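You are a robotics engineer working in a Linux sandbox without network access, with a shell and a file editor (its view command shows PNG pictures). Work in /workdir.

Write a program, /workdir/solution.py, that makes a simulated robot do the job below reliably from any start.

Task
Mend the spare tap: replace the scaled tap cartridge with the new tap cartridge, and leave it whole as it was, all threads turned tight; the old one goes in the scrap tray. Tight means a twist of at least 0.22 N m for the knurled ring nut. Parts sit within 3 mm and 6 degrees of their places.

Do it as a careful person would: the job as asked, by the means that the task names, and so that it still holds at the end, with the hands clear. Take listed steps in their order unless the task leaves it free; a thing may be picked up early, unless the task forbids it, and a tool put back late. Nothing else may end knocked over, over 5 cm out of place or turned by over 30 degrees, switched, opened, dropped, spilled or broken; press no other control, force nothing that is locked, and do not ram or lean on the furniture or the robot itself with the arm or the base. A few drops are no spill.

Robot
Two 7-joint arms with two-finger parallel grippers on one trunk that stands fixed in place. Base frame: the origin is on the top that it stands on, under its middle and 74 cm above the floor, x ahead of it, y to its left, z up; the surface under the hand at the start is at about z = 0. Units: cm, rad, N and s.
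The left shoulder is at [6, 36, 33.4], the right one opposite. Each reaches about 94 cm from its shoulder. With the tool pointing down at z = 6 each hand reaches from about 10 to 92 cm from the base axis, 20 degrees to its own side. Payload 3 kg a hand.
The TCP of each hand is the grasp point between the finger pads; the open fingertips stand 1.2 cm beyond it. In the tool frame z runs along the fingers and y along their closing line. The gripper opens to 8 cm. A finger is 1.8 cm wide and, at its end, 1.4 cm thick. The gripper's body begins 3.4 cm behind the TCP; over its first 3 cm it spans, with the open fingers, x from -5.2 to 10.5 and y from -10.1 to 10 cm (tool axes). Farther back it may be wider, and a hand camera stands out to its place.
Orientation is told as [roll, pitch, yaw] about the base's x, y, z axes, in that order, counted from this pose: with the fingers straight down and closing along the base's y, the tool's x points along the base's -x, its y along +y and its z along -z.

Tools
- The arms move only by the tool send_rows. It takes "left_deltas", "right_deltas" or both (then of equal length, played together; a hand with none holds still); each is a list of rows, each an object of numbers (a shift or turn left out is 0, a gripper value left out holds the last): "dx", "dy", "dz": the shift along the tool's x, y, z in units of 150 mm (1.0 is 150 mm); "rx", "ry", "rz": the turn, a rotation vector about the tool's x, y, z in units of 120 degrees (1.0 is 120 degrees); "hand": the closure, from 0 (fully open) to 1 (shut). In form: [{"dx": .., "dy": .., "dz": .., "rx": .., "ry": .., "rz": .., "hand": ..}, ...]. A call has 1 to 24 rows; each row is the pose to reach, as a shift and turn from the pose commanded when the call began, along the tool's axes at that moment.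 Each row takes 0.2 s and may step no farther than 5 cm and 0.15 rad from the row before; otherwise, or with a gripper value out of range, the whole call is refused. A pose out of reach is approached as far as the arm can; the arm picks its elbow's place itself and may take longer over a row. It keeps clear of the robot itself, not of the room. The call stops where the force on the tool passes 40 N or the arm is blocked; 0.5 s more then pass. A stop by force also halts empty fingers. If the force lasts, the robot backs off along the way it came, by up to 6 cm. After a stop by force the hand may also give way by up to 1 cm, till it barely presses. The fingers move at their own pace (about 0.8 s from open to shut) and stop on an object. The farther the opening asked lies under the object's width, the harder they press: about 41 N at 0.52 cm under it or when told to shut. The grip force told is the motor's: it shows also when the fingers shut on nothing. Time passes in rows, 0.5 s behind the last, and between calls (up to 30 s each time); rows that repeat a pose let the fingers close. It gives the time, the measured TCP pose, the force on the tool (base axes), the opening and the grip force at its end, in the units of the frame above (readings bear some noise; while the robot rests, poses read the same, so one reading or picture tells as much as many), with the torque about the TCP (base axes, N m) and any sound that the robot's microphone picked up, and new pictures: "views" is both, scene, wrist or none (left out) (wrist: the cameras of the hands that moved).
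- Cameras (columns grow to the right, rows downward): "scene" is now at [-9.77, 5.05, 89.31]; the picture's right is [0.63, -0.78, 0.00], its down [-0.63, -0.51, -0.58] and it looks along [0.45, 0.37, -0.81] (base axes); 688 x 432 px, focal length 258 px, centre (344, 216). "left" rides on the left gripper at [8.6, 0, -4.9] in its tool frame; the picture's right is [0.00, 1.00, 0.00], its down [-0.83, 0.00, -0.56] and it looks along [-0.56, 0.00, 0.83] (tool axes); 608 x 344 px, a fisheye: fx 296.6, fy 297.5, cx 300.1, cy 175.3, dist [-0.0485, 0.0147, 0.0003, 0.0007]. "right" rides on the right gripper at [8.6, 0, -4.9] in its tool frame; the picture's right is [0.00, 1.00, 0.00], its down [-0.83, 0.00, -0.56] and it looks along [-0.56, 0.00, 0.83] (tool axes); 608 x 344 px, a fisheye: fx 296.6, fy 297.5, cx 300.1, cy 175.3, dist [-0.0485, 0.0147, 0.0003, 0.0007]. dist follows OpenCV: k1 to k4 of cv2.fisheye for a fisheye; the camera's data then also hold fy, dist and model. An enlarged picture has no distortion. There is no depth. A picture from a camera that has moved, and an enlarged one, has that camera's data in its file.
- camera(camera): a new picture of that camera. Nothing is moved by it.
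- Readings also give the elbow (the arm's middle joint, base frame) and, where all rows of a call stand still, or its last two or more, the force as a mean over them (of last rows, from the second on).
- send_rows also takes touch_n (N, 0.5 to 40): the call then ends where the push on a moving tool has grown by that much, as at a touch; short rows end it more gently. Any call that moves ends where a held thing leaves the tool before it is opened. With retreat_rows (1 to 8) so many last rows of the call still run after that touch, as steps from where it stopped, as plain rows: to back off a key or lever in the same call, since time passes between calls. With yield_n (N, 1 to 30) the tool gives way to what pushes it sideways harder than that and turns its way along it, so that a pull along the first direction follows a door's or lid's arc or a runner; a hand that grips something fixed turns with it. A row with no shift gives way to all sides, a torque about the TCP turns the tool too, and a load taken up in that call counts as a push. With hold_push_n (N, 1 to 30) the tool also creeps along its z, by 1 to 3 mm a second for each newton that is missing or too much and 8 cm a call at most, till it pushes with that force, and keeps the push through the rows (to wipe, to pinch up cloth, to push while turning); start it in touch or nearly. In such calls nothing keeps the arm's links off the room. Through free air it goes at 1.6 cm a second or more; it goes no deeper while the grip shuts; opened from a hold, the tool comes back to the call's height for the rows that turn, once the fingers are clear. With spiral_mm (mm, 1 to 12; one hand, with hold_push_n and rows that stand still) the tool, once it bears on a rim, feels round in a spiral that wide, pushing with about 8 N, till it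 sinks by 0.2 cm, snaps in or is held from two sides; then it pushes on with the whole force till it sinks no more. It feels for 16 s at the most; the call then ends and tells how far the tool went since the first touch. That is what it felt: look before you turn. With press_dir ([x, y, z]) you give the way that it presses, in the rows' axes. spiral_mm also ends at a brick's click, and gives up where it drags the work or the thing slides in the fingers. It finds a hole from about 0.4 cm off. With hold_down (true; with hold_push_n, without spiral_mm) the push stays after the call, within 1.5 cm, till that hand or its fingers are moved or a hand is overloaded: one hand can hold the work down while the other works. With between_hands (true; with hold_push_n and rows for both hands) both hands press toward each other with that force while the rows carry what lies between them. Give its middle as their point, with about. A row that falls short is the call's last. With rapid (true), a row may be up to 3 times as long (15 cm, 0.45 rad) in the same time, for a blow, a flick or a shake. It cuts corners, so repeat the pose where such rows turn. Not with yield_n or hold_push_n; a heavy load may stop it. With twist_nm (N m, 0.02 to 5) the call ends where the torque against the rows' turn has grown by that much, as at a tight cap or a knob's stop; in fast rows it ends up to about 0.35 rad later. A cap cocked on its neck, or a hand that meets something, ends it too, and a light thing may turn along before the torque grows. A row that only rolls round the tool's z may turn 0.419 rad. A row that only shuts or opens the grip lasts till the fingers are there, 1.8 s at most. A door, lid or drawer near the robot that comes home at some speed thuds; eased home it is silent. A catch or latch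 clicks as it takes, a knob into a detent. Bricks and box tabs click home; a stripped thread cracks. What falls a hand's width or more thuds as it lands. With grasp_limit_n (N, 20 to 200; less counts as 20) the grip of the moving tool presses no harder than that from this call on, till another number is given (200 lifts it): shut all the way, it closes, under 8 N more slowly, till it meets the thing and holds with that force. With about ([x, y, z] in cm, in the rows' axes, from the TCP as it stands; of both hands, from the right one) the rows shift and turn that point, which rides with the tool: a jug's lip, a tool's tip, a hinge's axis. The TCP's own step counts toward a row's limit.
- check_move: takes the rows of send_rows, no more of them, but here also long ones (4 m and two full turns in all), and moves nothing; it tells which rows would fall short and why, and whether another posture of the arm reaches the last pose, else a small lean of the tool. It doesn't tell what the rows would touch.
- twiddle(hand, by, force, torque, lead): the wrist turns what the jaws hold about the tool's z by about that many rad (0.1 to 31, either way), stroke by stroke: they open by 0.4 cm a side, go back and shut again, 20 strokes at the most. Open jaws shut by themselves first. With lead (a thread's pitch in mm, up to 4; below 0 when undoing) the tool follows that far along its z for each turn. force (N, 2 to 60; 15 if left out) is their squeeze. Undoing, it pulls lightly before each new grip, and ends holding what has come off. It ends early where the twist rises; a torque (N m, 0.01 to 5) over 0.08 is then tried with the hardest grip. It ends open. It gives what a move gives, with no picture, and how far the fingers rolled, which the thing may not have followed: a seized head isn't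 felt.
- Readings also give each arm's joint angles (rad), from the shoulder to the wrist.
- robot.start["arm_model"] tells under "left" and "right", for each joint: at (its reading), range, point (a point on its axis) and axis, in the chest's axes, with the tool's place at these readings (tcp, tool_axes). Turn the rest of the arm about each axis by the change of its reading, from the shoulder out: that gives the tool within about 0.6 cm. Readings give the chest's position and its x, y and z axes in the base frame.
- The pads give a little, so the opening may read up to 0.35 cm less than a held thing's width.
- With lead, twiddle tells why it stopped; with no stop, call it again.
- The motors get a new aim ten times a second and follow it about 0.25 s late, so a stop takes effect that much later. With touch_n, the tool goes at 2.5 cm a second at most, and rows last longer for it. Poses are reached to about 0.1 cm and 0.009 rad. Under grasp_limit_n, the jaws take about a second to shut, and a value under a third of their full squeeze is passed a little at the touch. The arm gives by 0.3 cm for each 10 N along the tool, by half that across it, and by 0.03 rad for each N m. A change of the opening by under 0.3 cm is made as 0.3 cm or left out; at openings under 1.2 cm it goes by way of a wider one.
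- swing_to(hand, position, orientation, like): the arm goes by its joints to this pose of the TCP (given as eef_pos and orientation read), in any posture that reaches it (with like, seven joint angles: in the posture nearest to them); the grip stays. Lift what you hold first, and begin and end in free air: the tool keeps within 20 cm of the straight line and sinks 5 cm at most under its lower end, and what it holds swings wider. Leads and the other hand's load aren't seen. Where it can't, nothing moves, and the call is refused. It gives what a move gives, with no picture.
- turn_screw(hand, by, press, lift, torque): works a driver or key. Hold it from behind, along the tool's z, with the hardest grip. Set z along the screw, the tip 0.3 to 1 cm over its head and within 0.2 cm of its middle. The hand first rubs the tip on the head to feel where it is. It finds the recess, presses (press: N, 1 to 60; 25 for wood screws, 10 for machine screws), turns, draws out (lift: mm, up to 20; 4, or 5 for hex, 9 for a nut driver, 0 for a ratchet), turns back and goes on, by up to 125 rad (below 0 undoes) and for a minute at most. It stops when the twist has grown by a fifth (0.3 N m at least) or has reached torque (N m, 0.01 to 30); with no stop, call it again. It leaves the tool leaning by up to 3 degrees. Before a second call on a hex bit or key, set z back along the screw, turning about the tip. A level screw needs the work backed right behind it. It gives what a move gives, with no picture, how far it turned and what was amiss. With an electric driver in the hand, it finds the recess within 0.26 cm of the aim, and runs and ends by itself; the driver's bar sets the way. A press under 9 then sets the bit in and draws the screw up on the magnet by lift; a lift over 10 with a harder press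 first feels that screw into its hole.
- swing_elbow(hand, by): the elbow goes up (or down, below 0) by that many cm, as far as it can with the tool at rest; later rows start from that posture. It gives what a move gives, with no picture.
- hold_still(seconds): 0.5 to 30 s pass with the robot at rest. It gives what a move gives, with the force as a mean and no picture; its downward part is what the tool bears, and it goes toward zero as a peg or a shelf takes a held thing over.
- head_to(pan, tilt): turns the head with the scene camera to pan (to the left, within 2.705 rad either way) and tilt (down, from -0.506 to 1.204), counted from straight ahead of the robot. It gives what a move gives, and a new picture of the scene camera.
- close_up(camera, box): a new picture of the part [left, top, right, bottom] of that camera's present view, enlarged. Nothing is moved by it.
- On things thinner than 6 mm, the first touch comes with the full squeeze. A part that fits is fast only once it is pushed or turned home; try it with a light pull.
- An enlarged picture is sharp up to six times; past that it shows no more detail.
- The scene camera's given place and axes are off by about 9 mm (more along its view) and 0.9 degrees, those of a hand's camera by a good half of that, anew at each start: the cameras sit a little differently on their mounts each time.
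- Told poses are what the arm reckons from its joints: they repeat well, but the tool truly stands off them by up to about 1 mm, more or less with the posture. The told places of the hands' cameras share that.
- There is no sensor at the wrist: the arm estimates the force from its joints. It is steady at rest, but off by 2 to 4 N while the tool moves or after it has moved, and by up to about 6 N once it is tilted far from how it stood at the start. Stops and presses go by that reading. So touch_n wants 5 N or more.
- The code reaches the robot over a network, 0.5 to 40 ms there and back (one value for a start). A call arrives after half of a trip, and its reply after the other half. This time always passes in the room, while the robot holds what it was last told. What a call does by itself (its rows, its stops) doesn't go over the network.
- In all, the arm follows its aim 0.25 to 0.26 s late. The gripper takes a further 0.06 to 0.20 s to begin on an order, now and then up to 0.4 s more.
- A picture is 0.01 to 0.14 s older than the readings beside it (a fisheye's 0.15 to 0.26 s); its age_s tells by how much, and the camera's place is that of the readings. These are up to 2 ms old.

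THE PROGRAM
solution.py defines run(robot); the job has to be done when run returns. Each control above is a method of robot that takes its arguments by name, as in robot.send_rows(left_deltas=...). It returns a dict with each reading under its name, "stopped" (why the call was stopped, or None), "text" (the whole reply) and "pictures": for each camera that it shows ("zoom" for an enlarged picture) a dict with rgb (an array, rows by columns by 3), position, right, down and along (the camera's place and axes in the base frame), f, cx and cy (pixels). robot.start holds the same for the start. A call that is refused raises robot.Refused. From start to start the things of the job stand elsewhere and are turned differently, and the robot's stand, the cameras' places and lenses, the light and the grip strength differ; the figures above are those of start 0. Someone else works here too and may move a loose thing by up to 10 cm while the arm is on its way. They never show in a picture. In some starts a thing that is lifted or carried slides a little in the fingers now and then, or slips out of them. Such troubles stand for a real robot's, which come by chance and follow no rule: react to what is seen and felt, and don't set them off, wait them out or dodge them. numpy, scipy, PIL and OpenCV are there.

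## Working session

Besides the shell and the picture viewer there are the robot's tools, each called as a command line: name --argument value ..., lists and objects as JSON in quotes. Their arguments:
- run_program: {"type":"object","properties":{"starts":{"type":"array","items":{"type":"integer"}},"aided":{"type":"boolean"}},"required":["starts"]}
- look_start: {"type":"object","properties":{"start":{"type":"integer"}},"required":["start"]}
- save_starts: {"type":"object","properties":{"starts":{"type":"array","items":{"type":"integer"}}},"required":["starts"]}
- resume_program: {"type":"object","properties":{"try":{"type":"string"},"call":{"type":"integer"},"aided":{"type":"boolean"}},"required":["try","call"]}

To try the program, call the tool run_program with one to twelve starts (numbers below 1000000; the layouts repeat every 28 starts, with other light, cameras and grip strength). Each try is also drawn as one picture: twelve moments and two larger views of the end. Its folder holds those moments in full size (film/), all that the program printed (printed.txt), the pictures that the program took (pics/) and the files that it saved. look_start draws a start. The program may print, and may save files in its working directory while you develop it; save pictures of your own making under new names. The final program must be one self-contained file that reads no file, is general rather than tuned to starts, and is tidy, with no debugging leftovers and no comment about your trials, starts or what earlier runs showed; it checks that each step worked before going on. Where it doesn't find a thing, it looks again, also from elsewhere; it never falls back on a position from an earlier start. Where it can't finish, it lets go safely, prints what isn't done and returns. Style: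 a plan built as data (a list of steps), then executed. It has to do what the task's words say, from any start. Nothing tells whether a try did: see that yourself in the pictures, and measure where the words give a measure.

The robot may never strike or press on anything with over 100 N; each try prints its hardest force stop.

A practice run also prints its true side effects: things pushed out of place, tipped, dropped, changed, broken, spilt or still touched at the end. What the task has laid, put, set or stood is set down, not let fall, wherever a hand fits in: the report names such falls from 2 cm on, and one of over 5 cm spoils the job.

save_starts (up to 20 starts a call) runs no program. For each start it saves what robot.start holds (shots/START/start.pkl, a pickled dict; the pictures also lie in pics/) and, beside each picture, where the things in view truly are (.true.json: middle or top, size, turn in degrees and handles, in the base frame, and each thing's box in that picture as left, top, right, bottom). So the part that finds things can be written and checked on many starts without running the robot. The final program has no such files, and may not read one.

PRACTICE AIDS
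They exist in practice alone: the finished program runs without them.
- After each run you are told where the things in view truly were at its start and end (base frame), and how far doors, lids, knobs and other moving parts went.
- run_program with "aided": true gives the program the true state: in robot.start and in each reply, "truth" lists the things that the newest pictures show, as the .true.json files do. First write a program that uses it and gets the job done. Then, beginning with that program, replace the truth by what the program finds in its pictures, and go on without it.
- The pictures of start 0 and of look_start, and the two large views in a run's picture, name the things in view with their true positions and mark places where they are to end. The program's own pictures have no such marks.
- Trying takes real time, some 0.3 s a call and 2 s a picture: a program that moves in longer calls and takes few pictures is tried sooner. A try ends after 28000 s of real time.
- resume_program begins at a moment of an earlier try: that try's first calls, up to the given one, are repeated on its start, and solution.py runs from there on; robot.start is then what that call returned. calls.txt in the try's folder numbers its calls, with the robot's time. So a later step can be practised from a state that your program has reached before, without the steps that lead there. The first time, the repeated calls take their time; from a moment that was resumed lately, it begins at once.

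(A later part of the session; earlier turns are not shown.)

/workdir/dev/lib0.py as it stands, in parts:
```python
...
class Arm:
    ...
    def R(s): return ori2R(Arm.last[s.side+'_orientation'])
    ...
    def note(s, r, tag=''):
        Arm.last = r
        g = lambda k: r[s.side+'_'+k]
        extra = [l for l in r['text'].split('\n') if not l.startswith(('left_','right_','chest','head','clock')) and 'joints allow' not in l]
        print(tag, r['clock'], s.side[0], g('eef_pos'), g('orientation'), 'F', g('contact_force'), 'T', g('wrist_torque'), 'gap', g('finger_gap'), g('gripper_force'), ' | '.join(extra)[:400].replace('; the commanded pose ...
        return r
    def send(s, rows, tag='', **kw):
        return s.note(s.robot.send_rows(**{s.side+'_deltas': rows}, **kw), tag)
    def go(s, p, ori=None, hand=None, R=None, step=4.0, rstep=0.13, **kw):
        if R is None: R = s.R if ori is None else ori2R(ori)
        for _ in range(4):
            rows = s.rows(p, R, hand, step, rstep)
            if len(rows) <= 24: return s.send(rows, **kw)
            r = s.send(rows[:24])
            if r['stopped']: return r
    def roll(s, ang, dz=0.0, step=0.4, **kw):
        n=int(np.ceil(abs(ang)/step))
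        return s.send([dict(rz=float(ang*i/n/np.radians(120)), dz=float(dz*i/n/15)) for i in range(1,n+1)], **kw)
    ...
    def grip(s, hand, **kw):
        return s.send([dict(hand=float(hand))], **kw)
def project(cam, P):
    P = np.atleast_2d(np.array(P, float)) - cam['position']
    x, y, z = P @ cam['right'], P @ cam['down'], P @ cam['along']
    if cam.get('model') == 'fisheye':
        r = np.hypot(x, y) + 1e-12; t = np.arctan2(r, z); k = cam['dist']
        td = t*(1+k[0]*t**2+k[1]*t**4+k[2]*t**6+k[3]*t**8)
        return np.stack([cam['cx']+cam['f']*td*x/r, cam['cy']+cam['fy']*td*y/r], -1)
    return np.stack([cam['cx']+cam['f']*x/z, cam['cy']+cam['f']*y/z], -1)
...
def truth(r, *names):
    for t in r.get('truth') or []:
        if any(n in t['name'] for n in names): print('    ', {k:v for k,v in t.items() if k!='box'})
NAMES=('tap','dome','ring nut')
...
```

```bash
cd /workdir; cat > dev/e1.py <<'EOF'
def run(robot):
    L = Arm(robot, 'left'); A = Arm(robot, 'right')
    T = np.array([35.5,25.5,0]); z=np.array([0,0,1.]); Y=[0,0,np.pi/2]
    for k in range(5):
        A.grip(0.35); A.roll(-5.0); A.go(T+12.75*z,[0,0,5.0]); A.grip(1)
        r=A.roll(5.0,dz=0.12,step=0.25,twist_nm=0.35)
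        truth(robot.camera(camera='right'),'ring')
        if r['stopped']: break
    A.note(robot.hold_still(seconds=0.5))
    A.grip(0.35); A.note(robot.hold_still(seconds=0.5)); A.roll(-1.0); A.grip(1)
    for k in range(16):
        r=A.roll(0.03)
        if k%4==3: truth(robot.camera(camera='right'),'ring')
    A.grip(0.35); A.note(robot.hold_still(seconds=0.5))
EOF
cat dev/lib0.py dev/e1.py > solution.py
```

```text
(no output)
```

resume_program --try "012_start0" --call 134 --aided true

```text
start 0: the program ran to its end; ended at 364 s after 45 calls; force stops 0; side effects: none; picture: runs/014_start0/film.png
truly, at the start (base frame, cm): new tap cartridge middle [24.6, 32.5, 4.2], turned -102.0 degrees; tap handle middle [35.5, 28.9, 15.0], turned -90.0 degrees; dome cover middle [35.5, 25.5, 12.3], turned -90.0 degrees; scrap tray top [22.8, 11.2, 0.4], turned 11.0 degrees; filter housing middle [39.1, 69.0, 6.9], turned -90.0 degrees; filter housing middle [30.3, 69.0, 6.9], turned -90.0 degrees; pump unit middle [52.5, -9.5, 7.6], turned -90.0 degrees; filter housing middle [21.5, 69.0, 6.9], turned -90.0 degrees; leaflet middle [57.6, 20.7, 13.3], turned -103.0 degrees; turned pump stand middle [52.5, -9.5, 5.0], turned -90.0 degrees; soap flask middle [43.5, -11.5, 5.6], turned -90.0 degrees
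truly, at the end (base frame, cm): new tap cartridge middle [35.3, 25.6, 10.8], turned -90.0 degrees; tap handle middle [35.0, 12.3, 1.7], turned -89.0 degrees; knurled ring nut middle [35.5, 25.5, 11.5], turned -117.0 degrees; dome cover middle [22.9, 22.1, 1.1], turned -90.0 degrees; scaled tap cartridge middle [22.0, 11.4, 4.6], turned 180.0 degrees; scrap tray top [21.9, 11.3, 0.4], turned 10.0 degrees; leaflet middle [57.6, 20.7, 13.3], turned -103.0 degrees; scrap tray middle [21.9, 11.3, 1.1], turned 10.0 degrees; brush pot middle [28.5, -3.0, 2.4], turned -90.0 degrees; filter housing middle [30.3, 69.0, 6.9], turned -90.0 degrees; filter housing middle [21.5, 69.0, 6.9], turned -90.0 degrees; filter housing middle [39.1, 69.0, 6.9], turned -90.0 degrees; soap flask middle [43.5, -11.5, 5.6], turned -90.0 degrees; pump unit middle [52.5, -9.5, 7.6], turned -90.0 degrees; turned pump stand middle [52.5, -9.5, 5.0], turned -90.0 degrees; pump collar middle [35.0, -13.0, 1.0], turned -90.0 degrees
 [1.1, -3.7, 1.2] T [0.07, 0.26, 0.7] gap 3.7 40.8 
 351.8 r [35.48, 25.61, 12.65] [0.0, 0.003, 1.576] F [-0.6, -2.1, 0.3] T [0.06, 0.32, 0.73] gap 3.73 40.9 
 352.5 r [35.5, 25.54, 12.64] [0.003, -0.003, 1.539] F [-0.5, 1.9, -1.2] T [0.0, 0.15, 0.37] gap 3.75 41.0 
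 353.2 r [35.5, 25.57, 12.64] [0.003, -0.001, 1.511] F [-3.1, -1.0, -0.1] T [-0.16, -0.01, 0.54] gap 3.78 41.0 
     {'name': 'knurled ring nut', 'centre': [35.5, 25.5, 11.5], 'size': [3.7, 3.7, 2.3], 'yaw': -116.0, 'tilt': 0, 'foot_top_z': [10.4, 12.7]}
 353.9 r [35.5, 25.52, 12.64] [0.003, -0.001, 1.48] F [-3.3, -1.8, 0.6] T [-0.28, -0.01, 0.51] gap 3.78 40.2 
 354.7 r [35.51, 25.56, 12.64] [0.003, -0.002, 1.449] F [-2.9, 0.1, -0.5] T [-0.22, -0.04, 0.54] gap 3.78 41.2 
 355.4 r [35.51, 25.59, 12.64] [0.003, -0.002, 1.417] F [-1.1, 1.8, -1.4] T [0.0, 0.25, 0.48] gap 3.81 41.8 
 356.1 r [35.51, 25.53, 12.64] [0.003, -0.003, 1.379] F [-3.1, 0.4, 1.1] T [-0.18, 0.19, 0.35] gap 3.81 40.8 
     {'name': 'knurled ring nut', 'centre': [35.5, 25.5, 11.5], 'size': [3.7, 3.7, 2.3], 'yaw': -116.0, 'tilt': 0, 'foot_top_z': [10.4, 12.7]}
 356.9 r [35.51, 25.57, 12.64] [0.004, -0.003, 1.352] F [-3.1, -2.0, -1.5] T [-0.07, 0.12, 0.04] gap 3.81 41.7 
 357.6 r [35.51, 25.53, 12.64] [0.003, -0.005, 1.318] F [-1.5, -2.8, -0.3] T [0.12, 0.28, 0.2] gap 3.81 40.6 
 358.3 r [35.52, 25.58, 12.64] [0.003, -0.006, 1.291] F [-2.6, -3.2, 0.0] T [-0.08, -0.05, 0.26] gap 3.78 40.8 
 359.0 r [35.51, 25.53, 12.64] [0.004, -0.007, 1.26] F [-1.4, 0.0, 0.6] T [-0.08, 0.3, 0.07] gap 3.78 40.9 
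     {'name': 'knurled ring nut', 'centre': [35.5, 25.5, 11.5], 'size': [3.7, 3.7, 2.3], 'yaw': -117.0, 'tilt': 0, 'foot_top_z': [10.4, 12.7]}
 359.8 r [35.53, 25.58, 12.64] [0.003, -0.005, 1.229] F [-3.0, -0.7, -0.6] T [-0.12, -0.16, -0.02] gap 3.75 41.1 
 360.5 r [35.51, 25.53, 12.64] [0.004, -0.007, 1.197] F [-0.8, 2.0, -0.1] T [-0.19, 0.17, -0.15] gap 3.75 41.1 
 361.2 r [35.52, 25.56, 12.64] [0.003, -0.005, 1.161] F [-0.3, -0.3, 0.5] T [-0.04, 0.31, -0.08] gap 3.73 41.0 
 361.9 r [35.52, 25.55, 12.64] [0.003, -0.005, 1.131] F [1.2, -0.9, -0.4] T [0.08, 0.41, 0.13] gap 3.7 41.2 
     {'name': 'knurled ring nut', 'centre': [35.5, 25.5, 11.5], 'size': [3.7, 3.7, 2.3], 'yaw': -117.0, 'tilt': 0, 'foot_top_z': [10.4, 12.7]}
 362.9 r [35.52, 25.55, 12.63] [0.003, -0.005, 1.131] F [1.3, -1.0, -0.7] T [0.01, 0.19, -0.1] gap 5.21 0.0 
 363.9 r [35.52, 25.55, 12.63] [0.003, -0.005, 1.131] F [1.3, -1.0, -0.6] T [-0.01, 0.19, -0.1] gap 5.21 0.0
```

```bash
cd /workdir/runs/014_start0/; tail -2 calls.txt; cat printed.txt | cut -c1-230 | head -24
```

```text
178 362.9 s send_rows
179 363.9 s hold_still
 313.5 r [35.5, 25.52, 12.98] [0.002, -0.004, 0.003] F [1.3, -0.5, 0.4] T [-0.09, 0.18, -0.06] gap 5.18 0.0 
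 316.7 r [35.59, 25.52, 12.67] [0.002, 0.001, -1.278] F [-0.4, -0.9, -1.2] T [0.03, -0.08, -0.24] gap 5.18 0.1 
 317.4 r [35.49, 25.45, 12.77] [0.0, 0.004, -1.281] F [1.0, 0.5, -0.9] T [-0.13, 0.11, -0.2] gap 5.18 0.0 
 319.1 r [35.48, 25.54, 12.76] [0.001, 0.004, -1.283] F [4.0, 1.3, -1.4] T [0.14, 0.3, -0.12] gap 3.78 41.2 
 324.0 r [35.46, 25.5, 12.65] [0.0, -0.002, -0.004] F [0.1, -3.9, 3.0] T [-0.26, 0.09, -0.18] gap 3.78 40.8 
     {'name': 'knurled ring nut', 'centre': [35.5, 25.5, 11.8], 'size': [3.7, 3.7, 2.3], 'yaw': 52.0, 'tilt': 0, 'foot_top_z': [10.6, 12.9]}
 324.9 r [35.46, 25.5, 12.64] [0.0, 0.0, -0.004] F [0.4, -2.1, 0.3] T [0.13, 0.1, -0.15] gap 5.18 0.1 
 328.1 r [35.42, 25.52, 12.69] [-0.002, 0.005, -1.276] F [1.1, -2.5, -0.6] T [0.18, 0.06, -0.17] gap 5.18 0.0 
 328.8 r [35.6, 25.51, 12.68] [0.002, -0.005, -1.293] F [-0.2, 0.3, -0.3] T [-0.11, -0.03, -0.14] gap 5.18 0.1 
 329.7 r [35.5, 25.51, 12.66] [0.0, -0.005, -1.291] F [-4.3, -2.7, -1.1] T [0.17, -0.23, -0.07] gap 3.75 40.7 
 334.2 r [35.51, 25.52, 12.56] [0.0, 0.0, -0.014] F [-0.4, 0.1, -1.0] T [-0.02, 0.16, -0.15] gap 3.75 41.7 
     {'name': 'knurled ring nut', 'centre': [35.5, 25.5, 11.6], 'size': [3.7, 3.7, 2.3], 'yaw': 125.0, 'tilt': 0, 'foot_top_z': [10.5, 12.8]}
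 335.2 r [35.52, 25.52, 12.56] [0.0, -0.002, -0.014] F [0.3, -1.2, -1.6] T [0.03, 0.18, -0.03] gap 5.16 0.0 
 338.3 r [35.51, 25.44, 12.59] [0.004, -0.005, -1.29] F [1.2, -1.5, 0.1] T [0.16, 0.02, -0.23] gap 5.16 0.1 
 339.0 r [35.58, 25.6, 12.83] [0.0, 0.002, -1.283] F [0.2, -1.5, -0.9] T [0.18, 0.04, -0.12] gap 5.16 0.0 
 340.6 r [35.49, 25.55, 12.77] [0.0, 0.002, -1.281] F [-0.4, -0.7, -1.0] T [0.21, -0.14, -0.03] gap 3.78 40.4 
 345.0 r [35.56, 25.56, 12.65] [0.0, 0.0, 0.599] F [1.8, -1.3, -1.1] T [0.02, 0.36, 0.0] gap 3.7 36.9 stopped in row 19 (right hand): the torque grew by the amount asked; the commanded pose is now the measured one
     {'name': 'knurled ring nut', 'centre': [35.5, 25.5, 11.5], 'size': [3.7, 3.7, 2.3], 'yaw': -116.0, 'tilt': 0, 'foot_top_z': [10.4, 12.7]}
 346.0 r [35.56, 25.56, 12.65] [0.0, 0.002, 0.602] F [1.6, -2.7, -1.2] T [-0.18, 0.03, -0.48] gap 3.7 36.6 
 346.9 r [35.57, 25.55, 12.65] [0.0, 0.0, 0.611] F [2.5, -3.5, -1.8] T [0.13, 0.37, -0.03] gap 5.21 0.1 
 347.9 r [35.56, 25.56, 12.65] [0.0, 0.002, 0.611] F [2.5, -3.5, -1.7] T [0.14, 0.38, -0.03] gap 5.21 0.0 
 349.2 r [35.52, 25.61, 12.68] [0.0, 0.0, 1.611] F [1.3, -0.2, -0.4] T [0.04, 0.14, -0.19] gap 5.21 0.0 
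 350.3 r [35.5, 25.54, 12.66] [0.0, 0.002, 1.614] F [0.3, -4.9, 0.1] T [0.24, 0.47, 0.26] gap 3.7 41.8 
 351.0 r [35.5, 25.56, 12.66] [0.0, 0.004, 1.605] F [1.1, -3.7, 1.2] T [0.07, 0.26, 0.7] gap 3.7 40.8 
```

```bash
cd /workdir; grep "340.6" runs/014_start0/calls.txt; cat > dev/e1.py <<'EOF'
def run(robot):
    L = Arm(robot, 'left'); A = Arm(robot, 'right')
    T = np.array([35.5,25.5,0]); z=np.array([0,0,1.]); Y=[0,0,np.pi/2]
    r=A.roll(2.9,dz=0.08,step=0.25)
    for k in range(22):
        r=A.roll(0.06)
        if Arm.last['right_wrist_torque'][2]>0.45: break
    truth(robot.camera(camera='right'),'ring')
    A.grip(0.); A.go(T+20*z); A.go(T+20*z,Y)
    D=np.array([22.9,22.1,0])
    A.go(D+20*z,Y); A.go(D+3*z,Y); A.go(D+1.35*z,Y); A.grip(1); A.go(D+20*z,Y); A.go(T+20*z,Y); A.go(T+17*z,Y)
    r=A.go(T+12*z,Y,step=0.4,touch_n=6); truth(robot.camera(camera='right'),'dome')
    r=A.send([{}]*8,hold_push_n=20,views='wrist'); truth(r,'dome')
    A.grip(0); A.go(T+20*z,Y)
    H=np.array([35,8.9,0])
    A.go(H+20*z,Y); A.go(H+3*z,Y,hand=0.2); A.go(H+1.45*z,Y); A.grip(1); A.go(H+20*z,Y); A.go(T+20*z,Y); r=A.go(T+17.5*z,Y,views='wrist'); truth(r,'handle')
    r=A.go(T+14*z,Y,step=0.3,touch_n=6); truth(robot.camera(camera='right'),'handle')
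    r=A.send([{}]*8,hold_push_n=20,views='wrist'); truth(r,'handle')
    A.grip(0); r=A.go(T+25*z,Y,views='wrist'); truth(r,*NAMES)
EOF
cat dev/lib0.py dev/e1.py > solution.py
```

```text
150 340.6 s send_rows
```

resume_program --try "014_start0" --call 150 --aided true

```text
start 0: the program ran to its end; ended at 397 s after 51 calls; force stops 0; side effects: none; picture: runs/015_start0/film.png
truly, at the start (base frame, cm): new tap cartridge middle [24.6, 32.5, 4.2], turned -102.0 degrees; tap handle middle [35.5, 28.9, 15.0], turned -90.0 degrees; dome cover middle [35.5, 25.5, 12.3], turned -90.0 degrees; scrap tray top [22.8, 11.2, 0.4], turned 11.0 degrees; filter housing middle [39.1, 69.0, 6.9], turned -90.0 degrees; filter housing middle [30.3, 69.0, 6.9], turned -90.0 degrees; pump unit middle [52.5, -9.5, 7.6], turned -90.0 degrees; filter housing middle [21.5, 69.0, 6.9], turned -90.0 degrees; leaflet middle [57.6, 20.7, 13.3], turned -103.0 degrees; turned pump stand middle [52.5, -9.5, 5.0], turned -90.0 degrees; soap flask middle [43.5, -11.5, 5.6], turned -90.0 degrees
truly, at the end (base frame, cm): tap handle middle [35.5, 28.9, 15.0], turned -90.0 degrees; knurled ring nut middle [35.5, 25.5, 11.5], turned -106.0 degrees; dome cover middle [35.5, 25.5, 12.3], turned -90.0 degrees; scaled tap cartridge middle [22.0, 10.7, 4.6], turned -180.0 degrees; scrap tray top [21.9, 11.3, 0.4], turned 10.0 degrees; leaflet middle [57.6, 20.7, 13.3], turned -103.0 degrees; scrap tray middle [21.9, 11.3, 1.1], turned 10.0 degrees; filter housing middle [30.3, 69.0, 6.9], turned -90.0 degrees; filter housing middle [21.5, 69.0, 6.9], turned -90.0 degrees; filter housing middle [39.1, 69.0, 6.9], turned -90.0 degrees; brush pot middle [28.5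, -3.0, 2.4], turned -90.0 degrees; pump unit middle [52.5, -9.5, 7.6], turned -90.0 degrees; soap flask middle [43.5, -11.5, 5.6], turned -90.0 degrees; flush stopper middle [14.0, 73.9, 2.3], turned -90.0 degrees; turned pump stand middle [52.5, -9.5, 5.0], turned -90.0 degrees; pressure meter middle [14.0, 79.1, 2.7], turned -90.0 degrees
': 0, 'foot_top_z': [11.2, 13.4]}
 379.1 r [35.47, 25.57, 12.57] [0.002, -0.002, 1.574] F [0.7, -0.7, 0.0] T [0.1, 0.14, 0.0] gap 7.97 0.1 
 380.0 r [35.51, 25.4, 19.19] [-0.005, 0.004, 1.574] F [-0.1, -0.9, -1.7] T [-0.02, 0.2, -0.17] gap 7.97 0.1 
 381.5 r [34.92, 8.94, 19.91] [-0.004, -0.005, 1.567] F [0.8, 1.0, -1.0] T [-0.11, 0.22, -0.19] gap 7.97 0.0 
 383.1 r [34.89, 8.85, 3.0] [0.007, 0.007, 1.571] F [0.8, -1.4, -1.0] T [0.08, 0.11, -0.11] gap 6.37 0.1 
 383.8 r [35.05, 8.84, 1.41] [0.0, 0.002, 1.571] F [0.6, -1.7, -1.6] T [0.13, 0.16, -0.06] gap 6.37 0.0 
 385.4 r [35.06, 8.85, 1.41] [0.0, 0.0, 1.573] F [0.6, -1.5, -1.3] T [0.11, 0.18, -0.09] gap 4.16 40.9 
 386.9 r [34.93, 8.83, 20.03] [0.0, 0.002, 1.573] F [0.1, -1.6, -3.7] T [0.19, 0.09, -0.2] gap 4.16 40.5 
 388.5 r [35.6, 25.48, 20.02] [-0.007, -0.001, 1.562] F [-0.7, -1.4, -3.5] T [0.08, -0.03, -0.13] gap 4.16 41.1 
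 389.3 r [35.5, 25.57, 17.61] [0.005, -0.004, 1.572] F [0.2, -0.5, -1.9] T [-0.21, 0.09, -0.13] gap 4.16 41.7 
     {'name': 'tap handle', 'centre': [35.4, 29.0, 17.9], 'size': [10.8, 4.2, 3.4], 'yaw': -89.0, 'tilt': 0, 'foot_top_z': [16.2, 19.6]}
 391.2 r [35.57, 25.52, 16.22] [0.005, -0.004, 1.57] F [0.4, -0.1, -2.0] T [-0.14, 0.09, -0.19] gap 4.16 41.1 stopped in row 7 (right hand): the force on the tool changed by as much as was asked
     {'name': 'tap handle', 'centre': [35.5, 28.9, 16.5], 'size': [10.8, 4.2, 3.4], 'yaw': -89.0, 'tilt': 0, 'foot_top_z': [14.8, 18.2]}
 393.4 r [35.56, 25.55, 16.17] [0.003, -0.004, 1.57] F [-2.6, -8.6, 18.4] T [-0.35, 0.22, -0.2] gap 4.16 41.3 
     {'name': 'tap handle', 'centre': [35.5, 28.9, 16.4], 'size': [10.8, 4.2, 3.4], 'yaw': -89.0, 'tilt': 0, 'foot_top_z': [14.7, 18.2]}
 395.8 r [35.55, 25.53, 16.17] [0.005, -0.004, 1.57] F [1.0, 1.2, -1.9] T [-0.29, 0.18, -0.21] gap 7.97 0.0 
 396.9 r [35.47, 25.57, 23.95] [0.0, 0.003, 1.571] F [-0.9, 1.1, -1.3] T [-0.05, -0.06, -0.18] gap 7.97 0.0 
     {'name': 'tap handle', 'centre': [35.5, 28.9, 15.0], 'size': [10.8, 4.2, 3.4], 'yaw': -90.0, 'tilt': 3, 'foot_top_z': [13.0, 17.0]}
     {'name': 'knurled ring nut', 'centre': [35.5, 25.5, 11.5], 'size': [3.7, 3.7, 2.3], 'yaw': -106.0, 'tilt': 0, 'foot_top_z': [10.4, 12.7]}
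     {'name': 'dome cover', 'centre': [35.5, 25.5, 12.3], 'size': [4.7, 4.7, 2.2], 'yaw': -90.0, 'tilt': 0, 'foot_top_z': [11.2, 13.4]}
     {'name': 'scaled tap cartridge', 'centre': [22.0, 10.7, 4.6], 'size': [3.5, 3.8, 8.4], 'yaw': -180.0, 'tilt': 0, 'foot_top_z': [0.4, 8.8]}
```

```bash
cd /workdir/runs/015_start0/; tail -2 calls.txt; cat printed.txt | cut -c1-200 | head -48
```

```text
200 395.8 s send_rows
201 396.9 s send_rows
 343.6 r [35.52, 25.47, 12.7] [-0.002, -0.007, 2.098] F [0.4, -1.0, -2.1] T [-0.11, 0.16, -0.28] gap 3.78 40.7 
 344.3 r [35.52, 25.47, 12.7] [0.0, -0.007, 2.037] F [-1.1, -3.0, -2.0] T [-0.01, 0.0, -0.33] gap 3.78 40.6 
 345.0 r [35.51, 25.47, 12.7] [0.0, -0.007, 1.981] F [-0.6, -4.1, -1.3] T [0.22, -0.21, -0.07] gap 3.78 40.6 
 345.7 r [35.51, 25.47, 12.7] [0.0, -0.005, 1.916] F [-3.5, -4.5, 0.2] T [0.06, -0.17, -0.14] gap 3.78 40.7 
 346.5 r [35.51, 25.47, 12.7] [0.0, -0.005, 1.859] F [-3.5, -4.7, 1.1] T [0.12, 0.1, 0.01] gap 3.78 41.0 
 347.2 r [35.51, 25.47, 12.69] [0.0, -0.004, 1.796] F [-1.4, -4.2, 0.9] T [0.17, 0.27, -0.06] gap 3.78 40.4 
 347.9 r [35.5, 25.47, 12.69] [0.0, -0.004, 1.74] F [0.0, -4.1, -0.6] T [0.03, 0.18, -0.21] gap 3.78 40.9 
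 348.6 r [35.5, 25.47, 12.69] [0.0, -0.003, 1.676] F [-1.6, -5.9, 0.5] T [0.01, 0.35, -0.26] gap 3.78 41.0 
 349.4 r [35.5, 25.47, 12.69] [0.0, -0.003, 1.615] F [-0.8, -3.2, -0.6] T [0.07, 0.17, -0.19] gap 3.78 41.2 
 350.1 r [35.5, 25.47, 12.69] [0.0, -0.002, 1.561] F [-1.3, -5.1, 1.1] T [0.08, 0.16, -0.09] gap 3.78 40.9 
 350.8 r [35.49, 25.47, 12.69] [0.0, -0.002, 1.499] F [-1.7, -2.9, 0.8] T [-0.11, 0.02, -0.02] gap 3.78 40.7 
 351.5 r [35.49, 25.47, 12.69] [0.0, -0.001, 1.437] F [-0.9, -3.4, 0.6] T [-0.18, 0.15, 0.02] gap 3.78 40.7 
 352.2 r [35.49, 25.47, 12.69] [0.0, 0.0, 1.375] F [-2.6, -5.2, 1.8] T [0.03, 0.1, -0.01] gap 3.78 41.0 
 353.0 r [35.49, 25.47, 12.68] [0.0, 0.0, 1.314] F [-2.0, -4.0, 0.9] T [0.01, 0.1, -0.03] gap 3.78 40.4 
 353.7 r [35.48, 25.47, 12.68] [0.0, 0.0, 1.259] F [-2.2, -4.1, -1.3] T [-0.39, -0.07, -0.01] gap 3.78 40.2 
 354.4 r [35.48, 25.47, 12.68] [0.0, 0.0, 1.194] F [-2.0, -3.7, 1.2] T [-0.02, 0.17, -0.31] gap 3.78 40.7 
 355.1 r [35.48, 25.47, 12.68] [0.0, 0.0, 1.138] F [-1.7, -6.3, 1.1] T [0.27, 0.1, -0.1] gap 3.78 40.9 
 355.9 r [35.48, 25.47, 12.68] [-0.002, 0.0, 1.084] F [-1.3, -5.8, 0.3] T [0.29, 0.03, -0.01] gap 3.78 41.1 
 356.6 r [35.48, 25.48, 12.68] [0.0, 0.002, 1.025] F [-1.5, -5.5, -0.5] T [0.15, 0.13, 0.03] gap 3.78 40.5 
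 357.3 r [35.5, 25.53, 12.66] [0.002, 0.004, 0.962] F [-1.5, -1.1, 0.7] T [0.02, 0.06, 0.27] gap 3.78 40.4 
 358.0 r [35.51, 25.54, 12.66] [0.002, 0.002, 0.906] F [-0.5, -0.1, -0.4] T [-0.05, 0.02, 0.18] gap 3.78 39.8 
 358.8 r [35.52, 25.55, 12.66] [0.002, 0.002, 0.841] F [0.1, -1.0, -0.8] T [-0.04, 0.03, 0.02] gap 3.73 37.9 
 359.5 r [35.54, 25.56, 12.66] [0.001, 0.002, 0.787] F [2.7, 1.2, 0.2] T [0.09, -0.03, 0.19] gap 3.7 37.0 
     {'name': 'knurled ring nut', 'centre': [35.5, 25.5, 11.5], 'size': [3.7, 3.7, 2.3], 'yaw': -106.0, 'tilt': 0, 'foot_top_z': [10.4, 12.7]}
 360.6 r [35.54, 25.56, 12.66] [0.002, 0.001, 0.775] F [2.3, -0.3, -1.9] T [0.12, 0.3, -0.12] gap 7.99 0.1 
 361.5 r [35.53, 25.49, 19.99] [0.002, 0.0, 0.775] F [1.0, -0.4, -1.3] T [-0.05, 0.21, -0.2] gap 7.99 0.1 
 363.5 r [35.44, 25.49, 20.04] [0.0, 0.0, 1.576] F [-0.6, -0.9, -2.4] T [0.15, 0.0, -0.18] gap 7.99 0.0 
 364.8 r [22.89, 22.13, 20.01] [-0.003, -0.002, 1.571] F [2.8, 1.3, -0.9] T [-0.24, 0.4, -0.18] gap 7.99 0.1 
 366.3 r [22.76, 22.08, 2.95] [0.004, 0.005, 1.564] F [0.5, -0.9, 0.7] T [0.04, 0.06, -0.19] gap 7.99 0.0 
 367.0 r [22.97, 22.12, 1.35] [0.003, -0.002, 1.571] F [-0.4, -0.8, -1.5] T [0.0, -0.01, -0.05] gap 7.99 0.1 
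 368.7 r [23.0, 22.12, 1.38] [0.003, -0.004, 1.571] F [-0.2, -0.5, -1.1] T [-0.01, -0.01, -0.1] gap 4.67 40.7 
 370.2 r [22.8, 22.06, 20.01] [0.002, 0.003, 1.573] F [0.9, -0.2, -3.1] T [0.01, 0.13, -0.17] gap 4.67 41.1 
 371.5 r [35.61, 25.54, 20.04] [-0.005, 0.0, 1.574] F [-0.7, -1.1, -0.1] T [-0.08, 0.01, -0.03] gap 4.67 41.0 
 372.2 r [35.37, 25.55, 17.03] [0.005, -0.004, 1.566] F [-1.4, -1.1, -0.7] T [-0.05, -0.09, -0.16] gap 4.67 41.0 
 375.4 r [35.5, 25.56, 12.72] [0.0, 0.003, 1.574] F [0.2, 0.8, 0.6] T [-0.02, 0.15, -0.01] gap 4.67 40.8 stopped in row 13 (right hand): the force on the tool changed by as much as was asked
     {'name': 'dome cover', 'centre': [35.5, 25.5, 12.4], 'size': [4.7, 4.7, 2.2], 'yaw': -90.0, 'tilt': 0, 'foot_top_z': [11.3, 13.6]}
 377.5 r [35.48, 25.58, 12.58] [0.002, -0.002, 1.574] F [-2.5, -4.8, 18.1] T [-0.01, 0.22, 0.06] gap 4.67 40.4 heard: snap
     {'name': 'dome cover', 'centre': [35.5, 25.5, 12.3], 'size': [4.7, 4.7, 2.2], 'yaw': -90.0, 'tilt': 0, 'foot_top_z': [11.2, 13.4]}
 379.1 r [35.47, 25.57, 12.57] [0.002, -0.002, 1.574] F [0.7, -0.7, 0.0] T [0.1, 0.14, 0.0] gap 7.97 0.1 
 380.0 r [35.51, 25.4, 19.19] [-0.005, 0.004, 1.574] F [-0.1, -0.9, -1.7] T [-0.02, 0.2, -0.17] gap 7.97 0.1 
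 381.5 r [34.92, 8.94, 19.91] [-0.004, -0.005, 1.567] F [0.8, 1.0, -1.0] T [-0.11, 0.22, -0.19] gap 7.97 0.0 
 383.1 r [34.89, 8.85, 3.0] [0.007, 0.007, 1.571] F [0.8, -1.4, -1.0] T [0.08, 0.11, -0.11] gap 6.37 0.1 
 383.8 r [35.05, 8.84, 1.41] [0.0, 0.002, 1.571] F [0.6, -1.7, -1.6] T [0.13, 0.16, -0.06] gap 6.37 0.0 
 385.4 r [35.06, 8.85, 1.41] [0.0, 0.0, 1.573] F [0.6, -1.5, -1.3] T [0.11, 0.18, -0.09] gap 4.16 40.9 
 386.9 r [34.93, 8.83, 20.03] [0.0, 0.002, 1.573] F [0.1, -1.6, -3.7] T [0.19, 0.09, -0.2] gap 4.16 40.5 
 388.5 r [35.6, 25.48, 20.02] [-0.007, -0.001, 1.562] F [-0.7, -1.4, -3.5] T [0.08, -0.03, -0.13] gap 4.16 41.1 
 389.3 r [35.5, 25.57, 17.61] [0.005, -0.004, 1.572] F [0.2, -0.5, -1.9] T [-0.21, 0.09, -0.13] gap 4.16 41.7 
     {'name': 'tap handle', 'centre': [35.4, 29.0, 17.9], 'size': [10.8, 4.2, 3.4], 'yaw': -89.0, 'tilt': 0, 'foot_top_z': [16.2, 19.6]}
```

```bash
cd /workdir; cat > dev/e1.py <<'EOF'
def run(robot):
    L = Arm(robot, 'left'); A = Arm(robot, 'right')
    T = np.array([35.5,25.5,0]); z=np.array([0,0,1.]); Y=[0,0,np.pi/2]
    log=[]
    def snap(H,P,half):
        H.note(robot.hold_still(seconds=0.5),'  hold')
        C=H.p+H.R@np.array([8.6,0,-4.9]); M=H.R@np.array([[0,1,0],[-0.8268,0,-0.5625],[-0.5625,0,0.8268]]).T
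        cam=dict(robot.start['pictures'][H.side]); cam.update(position=C,right=M[:,0],down=M[:,1],along=M[:,2])
        u, v = project(cam, P)[0]; u = np.clip(u, half, 608-half); v = np.clip(v, half, 344-half)
        r=robot.close_up(camera=H.side, box=[int(u-half), int(v-half), int(u+half), int(v+half)])
        log.append((H.side,{k:v for k,v in Arm.last.items() if k!='pictures'},r['pictures']['zoom']))
    A.go([45,-10,42],[0,0,0])
    for d,yaw in [([0,0,34],0),([2,5,24],0.3),([0,0,23],-1.5),([0,0,32],-1.5),([3,-3,23],-2.9),([0,0,32],-3.0)]:
        L.go(T+d,[0,0,yaw]); snap(L,T+16*z,60)
    L.go(T+[0,10,40],[0,0,-1.5]); L.go([30,66,42],[0,0,-1.])
    for d,yaw in [([0,0,34],0.2),([0,0,21],0.2),([0,0,21],1.57),([4,0,30],1.57),([-4,0,21],1.57),([0,0,21],3.14),([0,0,32],3.14),([0,0,32],4.6),([0,0,21],4.6)]:
        A.go(T+d,[0,0,yaw]); snap(A,T+16*z,60)
    pickle.dump(log,open('cal.pkl','wb'))
EOF
cat dev/lib0.py dev/e1.py > solution.py
```

```text
(no output)
```

run_program --starts '[0,22]' --aided true

```text
start 0: the program ran to its end; ended at 53 s after 48 calls; force stops 0; side effects: none; picture: runs/016_start0/film.png
truly, at the start (base frame, cm): new tap cartridge middle [24.6, 32.5, 4.2], turned -102.0 degrees; tap handle middle [35.5, 28.9, 15.0], turned -90.0 degrees; dome cover middle [35.5, 25.5, 12.3], turned -90.0 degrees; scrap tray top [22.8, 11.2, 0.4], turned 11.0 degrees; filter housing middle [39.1, 69.0, 6.9], turned -90.0 degrees; filter housing middle [30.3, 69.0, 6.9], turned -90.0 degrees; pump unit middle [52.5, -9.5, 7.6], turned -90.0 degrees; filter housing middle [21.5, 69.0, 6.9], turned -90.0 degrees; leaflet middle [57.6, 20.7, 13.3], turned -103.0 degrees; turned pump stand middle [52.5, -9.5, 5.0],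 turned -90.0 degrees; soap flask middle [43.5, -11.5, 5.6], turned -90.0 degrees
truly, at the end (base frame, cm): new tap cartridge middle [24.6, 32.5, 4.2], turned -102.0 degrees; tap handle middle [35.5, 28.9, 15.0], turned -90.0 degrees; dome cover middle [35.5, 25.5, 12.3], turned -90.0 degrees; scrap tray top [22.8, 11.2, 0.4], turned 11.0 degrees; leaflet middle [57.6, 20.7, 13.3], turned -103.0 degrees; scrap tray middle [22.8, 11.2, 1.1], turned 11.0 degrees; filter housing middle [30.3, 69.0, 6.9], turned -90.0 degrees; filter housing middle [21.5, 69.0, 6.9], turned -90.0 degrees; filter housing middle [39.1, 69.0, 6.9], turned -90.0 degrees; brush pot middle [28.5, -3.0, 2.4], turned -90.0 degrees; pump unit middle [52.5, -9.5, 7.6], turned -90.0 degrees; soap flask middle [43.5, -11.5, 5.6], turned -90.0 degrees; turned pump stand middle [52.5, -9.5, 5.0], turned -90.0 degrees; flush stopper middle [14.0, 73.9, 2.3], turned -90.0 degrees; pump collar middle [35.0, -13.0, 1.0], turned -90.0 degrees; pressure meter middle [14.0, 79.1, 2.7], turned -90.0 degrees
 23.01] [0.0, 0.0, -2.902] F [-0.9, 0.8, 0.2] T [-0.1, -0.05, 0.2] gap 7.99 0.1 
 18.7 l [35.58, 25.56, 32.04] [0.003, -0.002, -2.997] F [0.4, 0.1, -0.5] T [0.19, -0.06, 0.03] gap 7.99 0.0 
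  hold 19.7 l [35.59, 25.54, 32.02] [0.0, -0.005, -2.996] F [0.2, 0.3, -0.1] T [0.16, -0.05, 0.03] gap 7.99 0.1 
 22.6 l [35.5, 35.47, 40.07] [0.004, -0.005, -1.504] F [-0.6, 1.0, -1.3] T [-0.09, 0.09, 0.0] gap 7.99 0.1 
 24.7 l [29.94, 65.99, 42.08] [0.0, 0.001, -0.998] F [-0.1, 0.5, 1.0] T [-0.07, -0.1, 0.07] gap 7.99 0.0 
 28.0 r [35.57, 25.4, 34.11] [-0.003, -0.002, 0.197] F [1.9, -1.5, -1.3] T [0.21, 0.21, -0.17] gap 7.99 0.0 
  hold 29.0 r [35.56, 25.4, 34.09] [-0.003, -0.002, 0.197] F [1.9, -1.5, -1.4] T [0.2, 0.21, -0.17] gap 7.99 0.1 
 30.4 r [35.42, 25.55, 20.96] [0.002, 0.005, 0.204] F [1.2, 0.1, -0.8] T [-0.1, 0.22, -0.12] gap 7.99 0.1 
  hold 31.4 r [35.43, 25.52, 20.97] [0.002, 0.005, 0.204] F [2.2, 0.2, -1.3] T [-0.11, 0.34, -0.1] gap 7.99 0.0 
 34.9 r [35.52, 25.49, 21.0] [-0.005, -0.003, 1.568] F [1.4, -1.3, -1.3] T [0.03, 0.22, -0.4] gap 7.99 0.1 
  hold 35.9 r [35.52, 25.49, 21.01] [-0.005, -0.003, 1.568] F [1.4, -1.3, -1.3] T [0.04, 0.21, -0.39] gap 7.99 0.1 
 37.1 r [39.44, 25.51, 29.89] [0.002, -0.002, 1.567] F [1.6, -0.5, -1.8] T [-0.12, 0.26, -0.19] gap 7.99 0.1 
  hold 38.1 r [39.43, 25.53, 29.86] [0.0, 0.0, 1.567] F [1.6, -0.7, -1.3] T [-0.11, 0.28, -0.21] gap 7.99 0.0 
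 39.2 r [31.5, 25.42, 21.08] [0.0, 0.0, 1.574] F [2.6, -0.5, 0.4] T [-0.11, 0.26, -0.22] gap 7.99 0.1 
  hold 40.2 r [31.5, 25.49, 21.08] [0.001, 0.0, 1.576] F [2.2, -0.8, 0.3] T [0.0, 0.25, -0.17] gap 7.99 0.0 
 43.4 r [35.53, 25.47, 21.0] [0.0, 0.002, -3.14] F [1.3, 1.1, -0.8] T [-0.26, 0.26, -0.1] gap 7.99 0.1 
  hold 44.4 r [35.52, 25.47, 21.02] [0.0, 0.002, 3.14] F [1.2, 1.2, -0.7] T [-0.25, 0.26, -0.08] gap 7.99 0.1 
 45.5 r [35.46, 25.51, 31.98] [0.002, -0.002, 3.14] F [0.1, -3.4, -3.5] T [0.25, 0.14, -0.14] gap 7.99 0.1 
  hold 46.5 r [35.49, 25.52, 31.99] [0.002, -0.002, 3.14] F [-0.3, -2.2, -1.5] T [0.17, 0.01, -0.11] gap 7.99 0.1 
 49.5 r [35.52, 25.48, 31.98] [0.002, 0.002, -1.681] F [0.5, -1.5, -1.2] T [0.08, 0.1, -0.11] gap 7.99 0.1 
  hold 50.5 r [35.52, 25.49, 32.0] [0.002, 0.002, -1.684] F [0.4, -1.5, -1.1] T [0.08, 0.1, -0.09] gap 7.99 0.1 
 51.7 r [35.39, 25.55, 20.99] [0.002, 0.0, -1.684] F [-0.3, -1.6, -1.5] T [0.08, 0.11, -0.17] gap 7.99 0.1 
  hold 52.7 r [35.41, 25.51, 20.95] [0.0, -0.003, -1.686] F [-1.4, -0.8, -2.8] T [-0.06, 0.04, -0.18] gap 7.99 0.0

start 22: the program ran to its end; ended at 53 s after 48 calls; force stops 0; side effects: none; picture: runs/016_start22/film.png
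truly, at the start (base frame, cm): new tap cartridge middle [26.0, 41.9, 4.2], turned 21.0 degrees; tap handle middle [30.5, 33.9, 15.0], turned -90.0 degrees; dome cover middle [30.5, 30.5, 12.3], turned -90.0 degrees; scrap tray top [31.8, 13.7, 0.4], turned -14.0 degrees; pump unit middle [47.5, -4.5, 7.6], turned -90.0 degrees; turned pump stand middle [47.5, -4.5, 5.0], turned -90.0 degrees; leaflet middle [54.8, 22.2, 13.3], turned -91.0 degrees; leaflet middle [62.9, -24.5, 13.3], turned -90.0 degrees; rail bow middle [47.4, -26.0, 7.5], turned -90.0 degrees; soap flask middle [38.5, -6.5, 5.6], turned -90.0 degrees; filter housing middle [34.1, 74.0, 6.9], turned -90.0 degrees; filter housing middle [25.3, 74.0, 6.9], turned -90.0 degrees
truly, at the end (base frame, cm): new tap cartridge middle [26.0, 41.9, 4.2], turned 21.0 degrees; tap handle middle [30.5, 33.9, 15.0], turned -90.0 degrees; dome cover middle [30.5, 30.5, 12.3], turned -90.0 degrees; scrap tray top [31.8, 13.7, 0.4], turned -14.0 degrees; leaflet middle [54.8, 22.2, 13.3], turned -91.0 degrees; scrap tray middle [31.8, 13.7, 1.1], turned -14.0 degrees; brush pot middle [23.5, 2.0, 2.4], turned -90.0 degrees; pump unit middle [47.5, -4.5, 7.6], turned -90.0 degrees; filter housing middle [34.1, 74.0, 6.9], turned -90.0 degrees; filter housing middle [25.3, 74.0, 6.9], turned -90.0 degrees; soap flask middle [38.5, -6.5, 5.6], turned -90.0 degrees; turned pump stand middle [47.5, -4.5, 5.0], turned -90.0 degrees; filter housing middle [16.5, 74.0, 6.9], turned -90.0 degrees; pump collar middle [30.0, -8.0, 1.0], turned -90.0 degrees; pump head middle [22.0, -8.8, 1.1], turned -90.0 degrees
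gap 8.0 0.0 
  hold 18.1 l [38.52, 22.43, 23.06] [0.0, 0.0, -2.899] F [2.2, -0.8, 2.2] T [-0.09, 0.29, 0.12] gap 8.0 0.0 
 19.2 l [35.5, 25.56, 31.94] [0.0, 0.003, -3.004] F [2.7, -0.1, -1.6] T [-0.04, 0.34, -0.09] gap 8.0 0.0 
  hold 20.2 l [35.51, 25.54, 31.93] [-0.002, 0.001, -3.002] F [2.7, 0.1, -1.6] T [-0.07, 0.33, -0.07] gap 8.0 0.0 
 23.1 l [35.53, 35.55, 39.98] [0.0, -0.005, -1.501] F [1.7, -1.4, -0.6] T [0.05, 0.1, -0.02] gap 8.0 0.1 
 25.2 l [29.92, 65.98, 42.1] [-0.002, 0.0, -1.0] F [2.3, -0.7, -0.6] T [-0.06, 0.12, -0.04] gap 8.0 0.0 
 28.4 r [35.45, 25.42, 34.11] [0.002, -0.004, 0.201] F [0.0, -0.5, 0.0] T [0.07, 0.14, -0.21] gap 8.0 0.0 
  hold 29.4 r [35.45, 25.41, 34.08] [0.002, -0.002, 0.201] F [0.0, -0.5, 0.1] T [0.06, 0.14, -0.21] gap 8.0 0.0 
 31.5 r [35.5, 25.53, 20.95] [0.0, -0.002, 0.199] F [1.5, -1.7, -0.6] T [0.21, 0.07, -0.05] gap 8.0 0.1 
  hold 32.5 r [35.43, 25.57, 20.91] [0.0, -0.002, 0.199] F [2.3, -2.1, -0.2] T [0.3, 0.16, -0.08] gap 8.0 0.1 
 35.2 r [35.55, 25.41, 20.96] [0.004, 0.005, 1.572] F [-0.4, -0.3, 0.8] T [0.19, 0.01, -0.11] gap 8.0 0.0 
  hold 36.2 r [35.54, 25.42, 20.97] [0.003, 0.005, 1.569] F [-0.4, -0.3, 0.8] T [0.19, 0.02, -0.1] gap 8.0 0.0 
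 37.3 r [39.52, 25.49, 30.03] [0.004, -0.002, 1.569] F [0.6, -1.3, -1.0] T [0.28, 0.22, -0.22] gap 8.0 0.0 
  hold 38.3 r [39.5, 25.5, 30.0] [0.002, 0.0, 1.569] F [0.6, -1.4, -0.9] T [0.28, 0.21, -0.22] gap 8.0 0.1 
 39.6 r [31.51, 25.54, 21.03] [0.0, 0.0, 1.569] F [1.8, -0.1, 0.0] T [-0.02, 0.22, -0.14] gap 8.0 0.0 
  hold 40.6 r [31.51, 25.53, 21.01] [0.002, 0.0, 1.569] F [1.8, 0.0, 0.0] T [-0.04, 0.23, -0.15] gap 8.0 0.0 
 43.8 r [35.49, 25.57, 21.04] [0.0, 0.004, -3.138] F [0.0, -0.8, 0.6] T [0.02, -0.05, -0.14] gap 8.0 0.1 
  hold 44.8 r [35.49, 25.55, 21.05] [0.0, 0.003, 3.14] F [0.1, -0.9, 0.6] T [0.02, -0.04, -0.13] gap 8.0 0.1 
 45.9 r [35.5, 25.4, 31.96] [0.0, 0.003, 3.14] F [0.5, -0.4, 0.5] T [0.07, 0.01, 0.01] gap 8.0 0.1 
  hold 46.9 r [35.5, 25.41, 31.95] [0.0, 0.003, 3.14] F [-0.7, -0.3, 0.8] T [0.09, -0.12, 0.03] gap 8.0 0.0 
 49.8 r [35.52, 25.48, 32.04] [-0.004, 0.007, -1.681] F [1.8, -1.1, -0.5] T [0.19, 0.1, -0.25] gap 8.0 0.1 
  hold 50.8 r [35.5, 25.49, 32.05] [-0.004, 0.007, -1.684] F [1.7, -1.1, -0.6] T [0.19, 0.08, -0.24] gap 8.0 0.0 
 51.9 r [35.39, 25.55, 20.98] [0.0, -0.005, -1.684] F [2.6, -2.1, 0.9] T [0.2, 0.13, 0.03] gap 8.0 0.0 
  hold 52.9 r [35.49, 25.47, 20.97] [0.0, -0.004, -1.684] F [2.1, -2.2, 0.4] T [0.19, 0.05, 0.01] gap 8.0 0.0
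```

```bash
cd /workdir/; ls runs runs/016_start0;  cut -c1-90 runs/016_start0/printed.txt
```

```text
runs:
003_start0
004_start0
005_start0
006_start0
007_start0
008_start0
009_start0
010_start0
011_start0
012_start0
013_start0
014_start0
015_start0
016_start0
016_start22

runs/016_start0:
cal.pkl
calls.txt
film
film.png
pics
printed.txt
solution.py
 2.1 r [45.02, -9.93, 41.98] [-0.001, 0.0, 0.0] F [2.5, -0.7, -1.0] T [0.03, 0.3, -0.09] g
 4.0 l [35.38, 25.48, 33.96] [0.005, 0.0, 0.004] F [0.3, 1.6, 1.4] T [-0.15, 0.11, 0.03] g
  hold 5.0 l [35.42, 25.5, 33.99] [0.0, 0.0, 0.004] F [0.4, 1.2, 1.3] T [-0.1, 0.13, 0.02]
 6.2 l [37.58, 30.48, 24.07] [0.002, 0.002, 0.295] F [-0.3, 0.6, 0.3] T [0.12, 0.05, 0.08]
  hold 7.2 l [37.57, 30.47, 23.98] [0.002, 0.0, 0.293] F [-0.7, 0.4, 0.3] T [0.14, 0.04, 0
 10.6 l [35.5, 25.46, 23.1] [0.003, -0.004, -1.501] F [0.4, 1.5, 1.1] T [-0.07, 0.22, 0.12
  hold 11.6 l [35.5, 25.47, 23.1] [0.002, -0.004, -1.498] F [0.6, 1.5, 1.0] T [-0.07, 0.23
 12.7 l [35.46, 25.54, 31.94] [0.002, 0.002, -1.498] F [0.6, 0.6, 0.5] T [0.0, 0.25, -0.07
  hold 13.7 l [35.47, 25.54, 31.9] [0.0, 0.003, -1.498] F [0.7, 0.8, 0.6] T [-0.01, 0.26, 
 16.5 l [38.51, 22.46, 22.98] [-0.002, 0.0, -2.906] F [-0.9, 0.8, 0.2] T [-0.11, -0.04, 0.
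  hold 17.5 l [38.51, 22.47, 23.01] [0.0, 0.0, -2.902] F [-0.9, 0.8, 0.2] T [-0.1, -0.05, 
 18.7 l [35.58, 25.56, 32.04] [0.003, -0.002, -2.997] F [0.4, 0.1, -0.5] T [0.19, -0.06, 0
  hold 19.7 l [35.59, 25.54, 32.02] [0.0, -0.005, -2.996] F [0.2, 0.3, -0.1] T [0.16, -0.0
 22.6 l [35.5, 35.47, 40.07] [0.004, -0.005, -1.504] F [-0.6, 1.0, -1.3] T [-0.09, 0.09, 0
 24.7 l [29.94, 65.99, 42.08] [0.0, 0.001, -0.998] F [-0.1, 0.5, 1.0] T [-0.07, -0.1, 0.07
 28.0 r [35.57, 25.4, 34.11] [-0.003, -0.002, 0.197] F [1.9, -1.5, -1.3] T [0.21, 0.21, -0
  hold 29.0 r [35.56, 25.4, 34.09] [-0.003, -0.002, 0.197] F [1.9, -1.5, -1.4] T [0.2, 0.2
 30.4 r [35.42, 25.55, 20.96] [0.002, 0.005, 0.204] F [1.2, 0.1, -0.8] T [-0.1, 0.22, -0.1
  hold 31.4 r [35.43, 25.52, 20.97] [0.002, 0.005, 0.204] F [2.2, 0.2, -1.3] T [-0.11, 0.3
 34.9 r [35.52, 25.49, 21.0] [-0.005, -0.003, 1.568] F [1.4, -1.3, -1.3] T [0.03, 0.22, -0
  hold 35.9 r [35.52, 25.49, 21.01] [-0.005, -0.003, 1.568] F [1.4, -1.3, -1.3] T [0.04, 0
 37.1 r [39.44, 25.51, 29.89] [0.002, -0.002, 1.567] F [1.6, -0.5, -1.8] T [-0.12, 0.26, -
  hold 38.1 r [39.43, 25.53, 29.86] [0.0, 0.0, 1.567] F [1.6, -0.7, -1.3] T [-0.11, 0.28, 
 39.2 r [31.5, 25.42, 21.08] [0.0, 0.0, 1.574] F [2.6, -0.5, 0.4] T [-0.11, 0.26, -0.22] g
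  hold 40.2 r [31.5, 25.49, 21.08] [0.001, 0.0, 1.576] F [2.2, -0.8, 0.3] T [0.0, 0.25, -0
 43.4 r [35.53, 25.47, 21.0] [0.0, 0.002, -3.14] F [1.3, 1.1, -0.8] T [-0.26, 0.26, -0.1] 
  hold 44.4 r [35.52, 25.47, 21.02] [0.0, 0.002, 3.14] F [1.2, 1.2, -0.7] T [-0.25, 0.26, 
 45.5 r [35.46, 25.51, 31.98] [0.002, -0.002, 3.14] F [0.1, -3.4, -3.5] T [0.25, 0.14, -0.
  hold 46.5 r [35.49, 25.52, 31.99] [0.002, -0.002, 3.14] F [-0.3, -2.2, -1.5] T [0.17, 0.
 49.5 r [35.52, 25.48, 31.98] [0.002, 0.002, -1.681] F [0.5, -1.5, -1.2] T [0.08, 0.1, -0.
  hold 50.5 r [35.52, 25.49, 32.0] [0.002, 0.002, -1.684] F [0.4, -1.5, -1.1] T [0.08, 0.1
 51.7 r [35.39, 25.55, 20.99] [0.002, 0.0, -1.684] F [-0.3, -1.6, -1.5] T [0.08, 0.11, -0.
  hold 52.7 r [35.41, 25.51, 20.95] [0.0, -0.003, -1.686] F [-1.4, -0.8, -2.8] T [-0.06, 0
```

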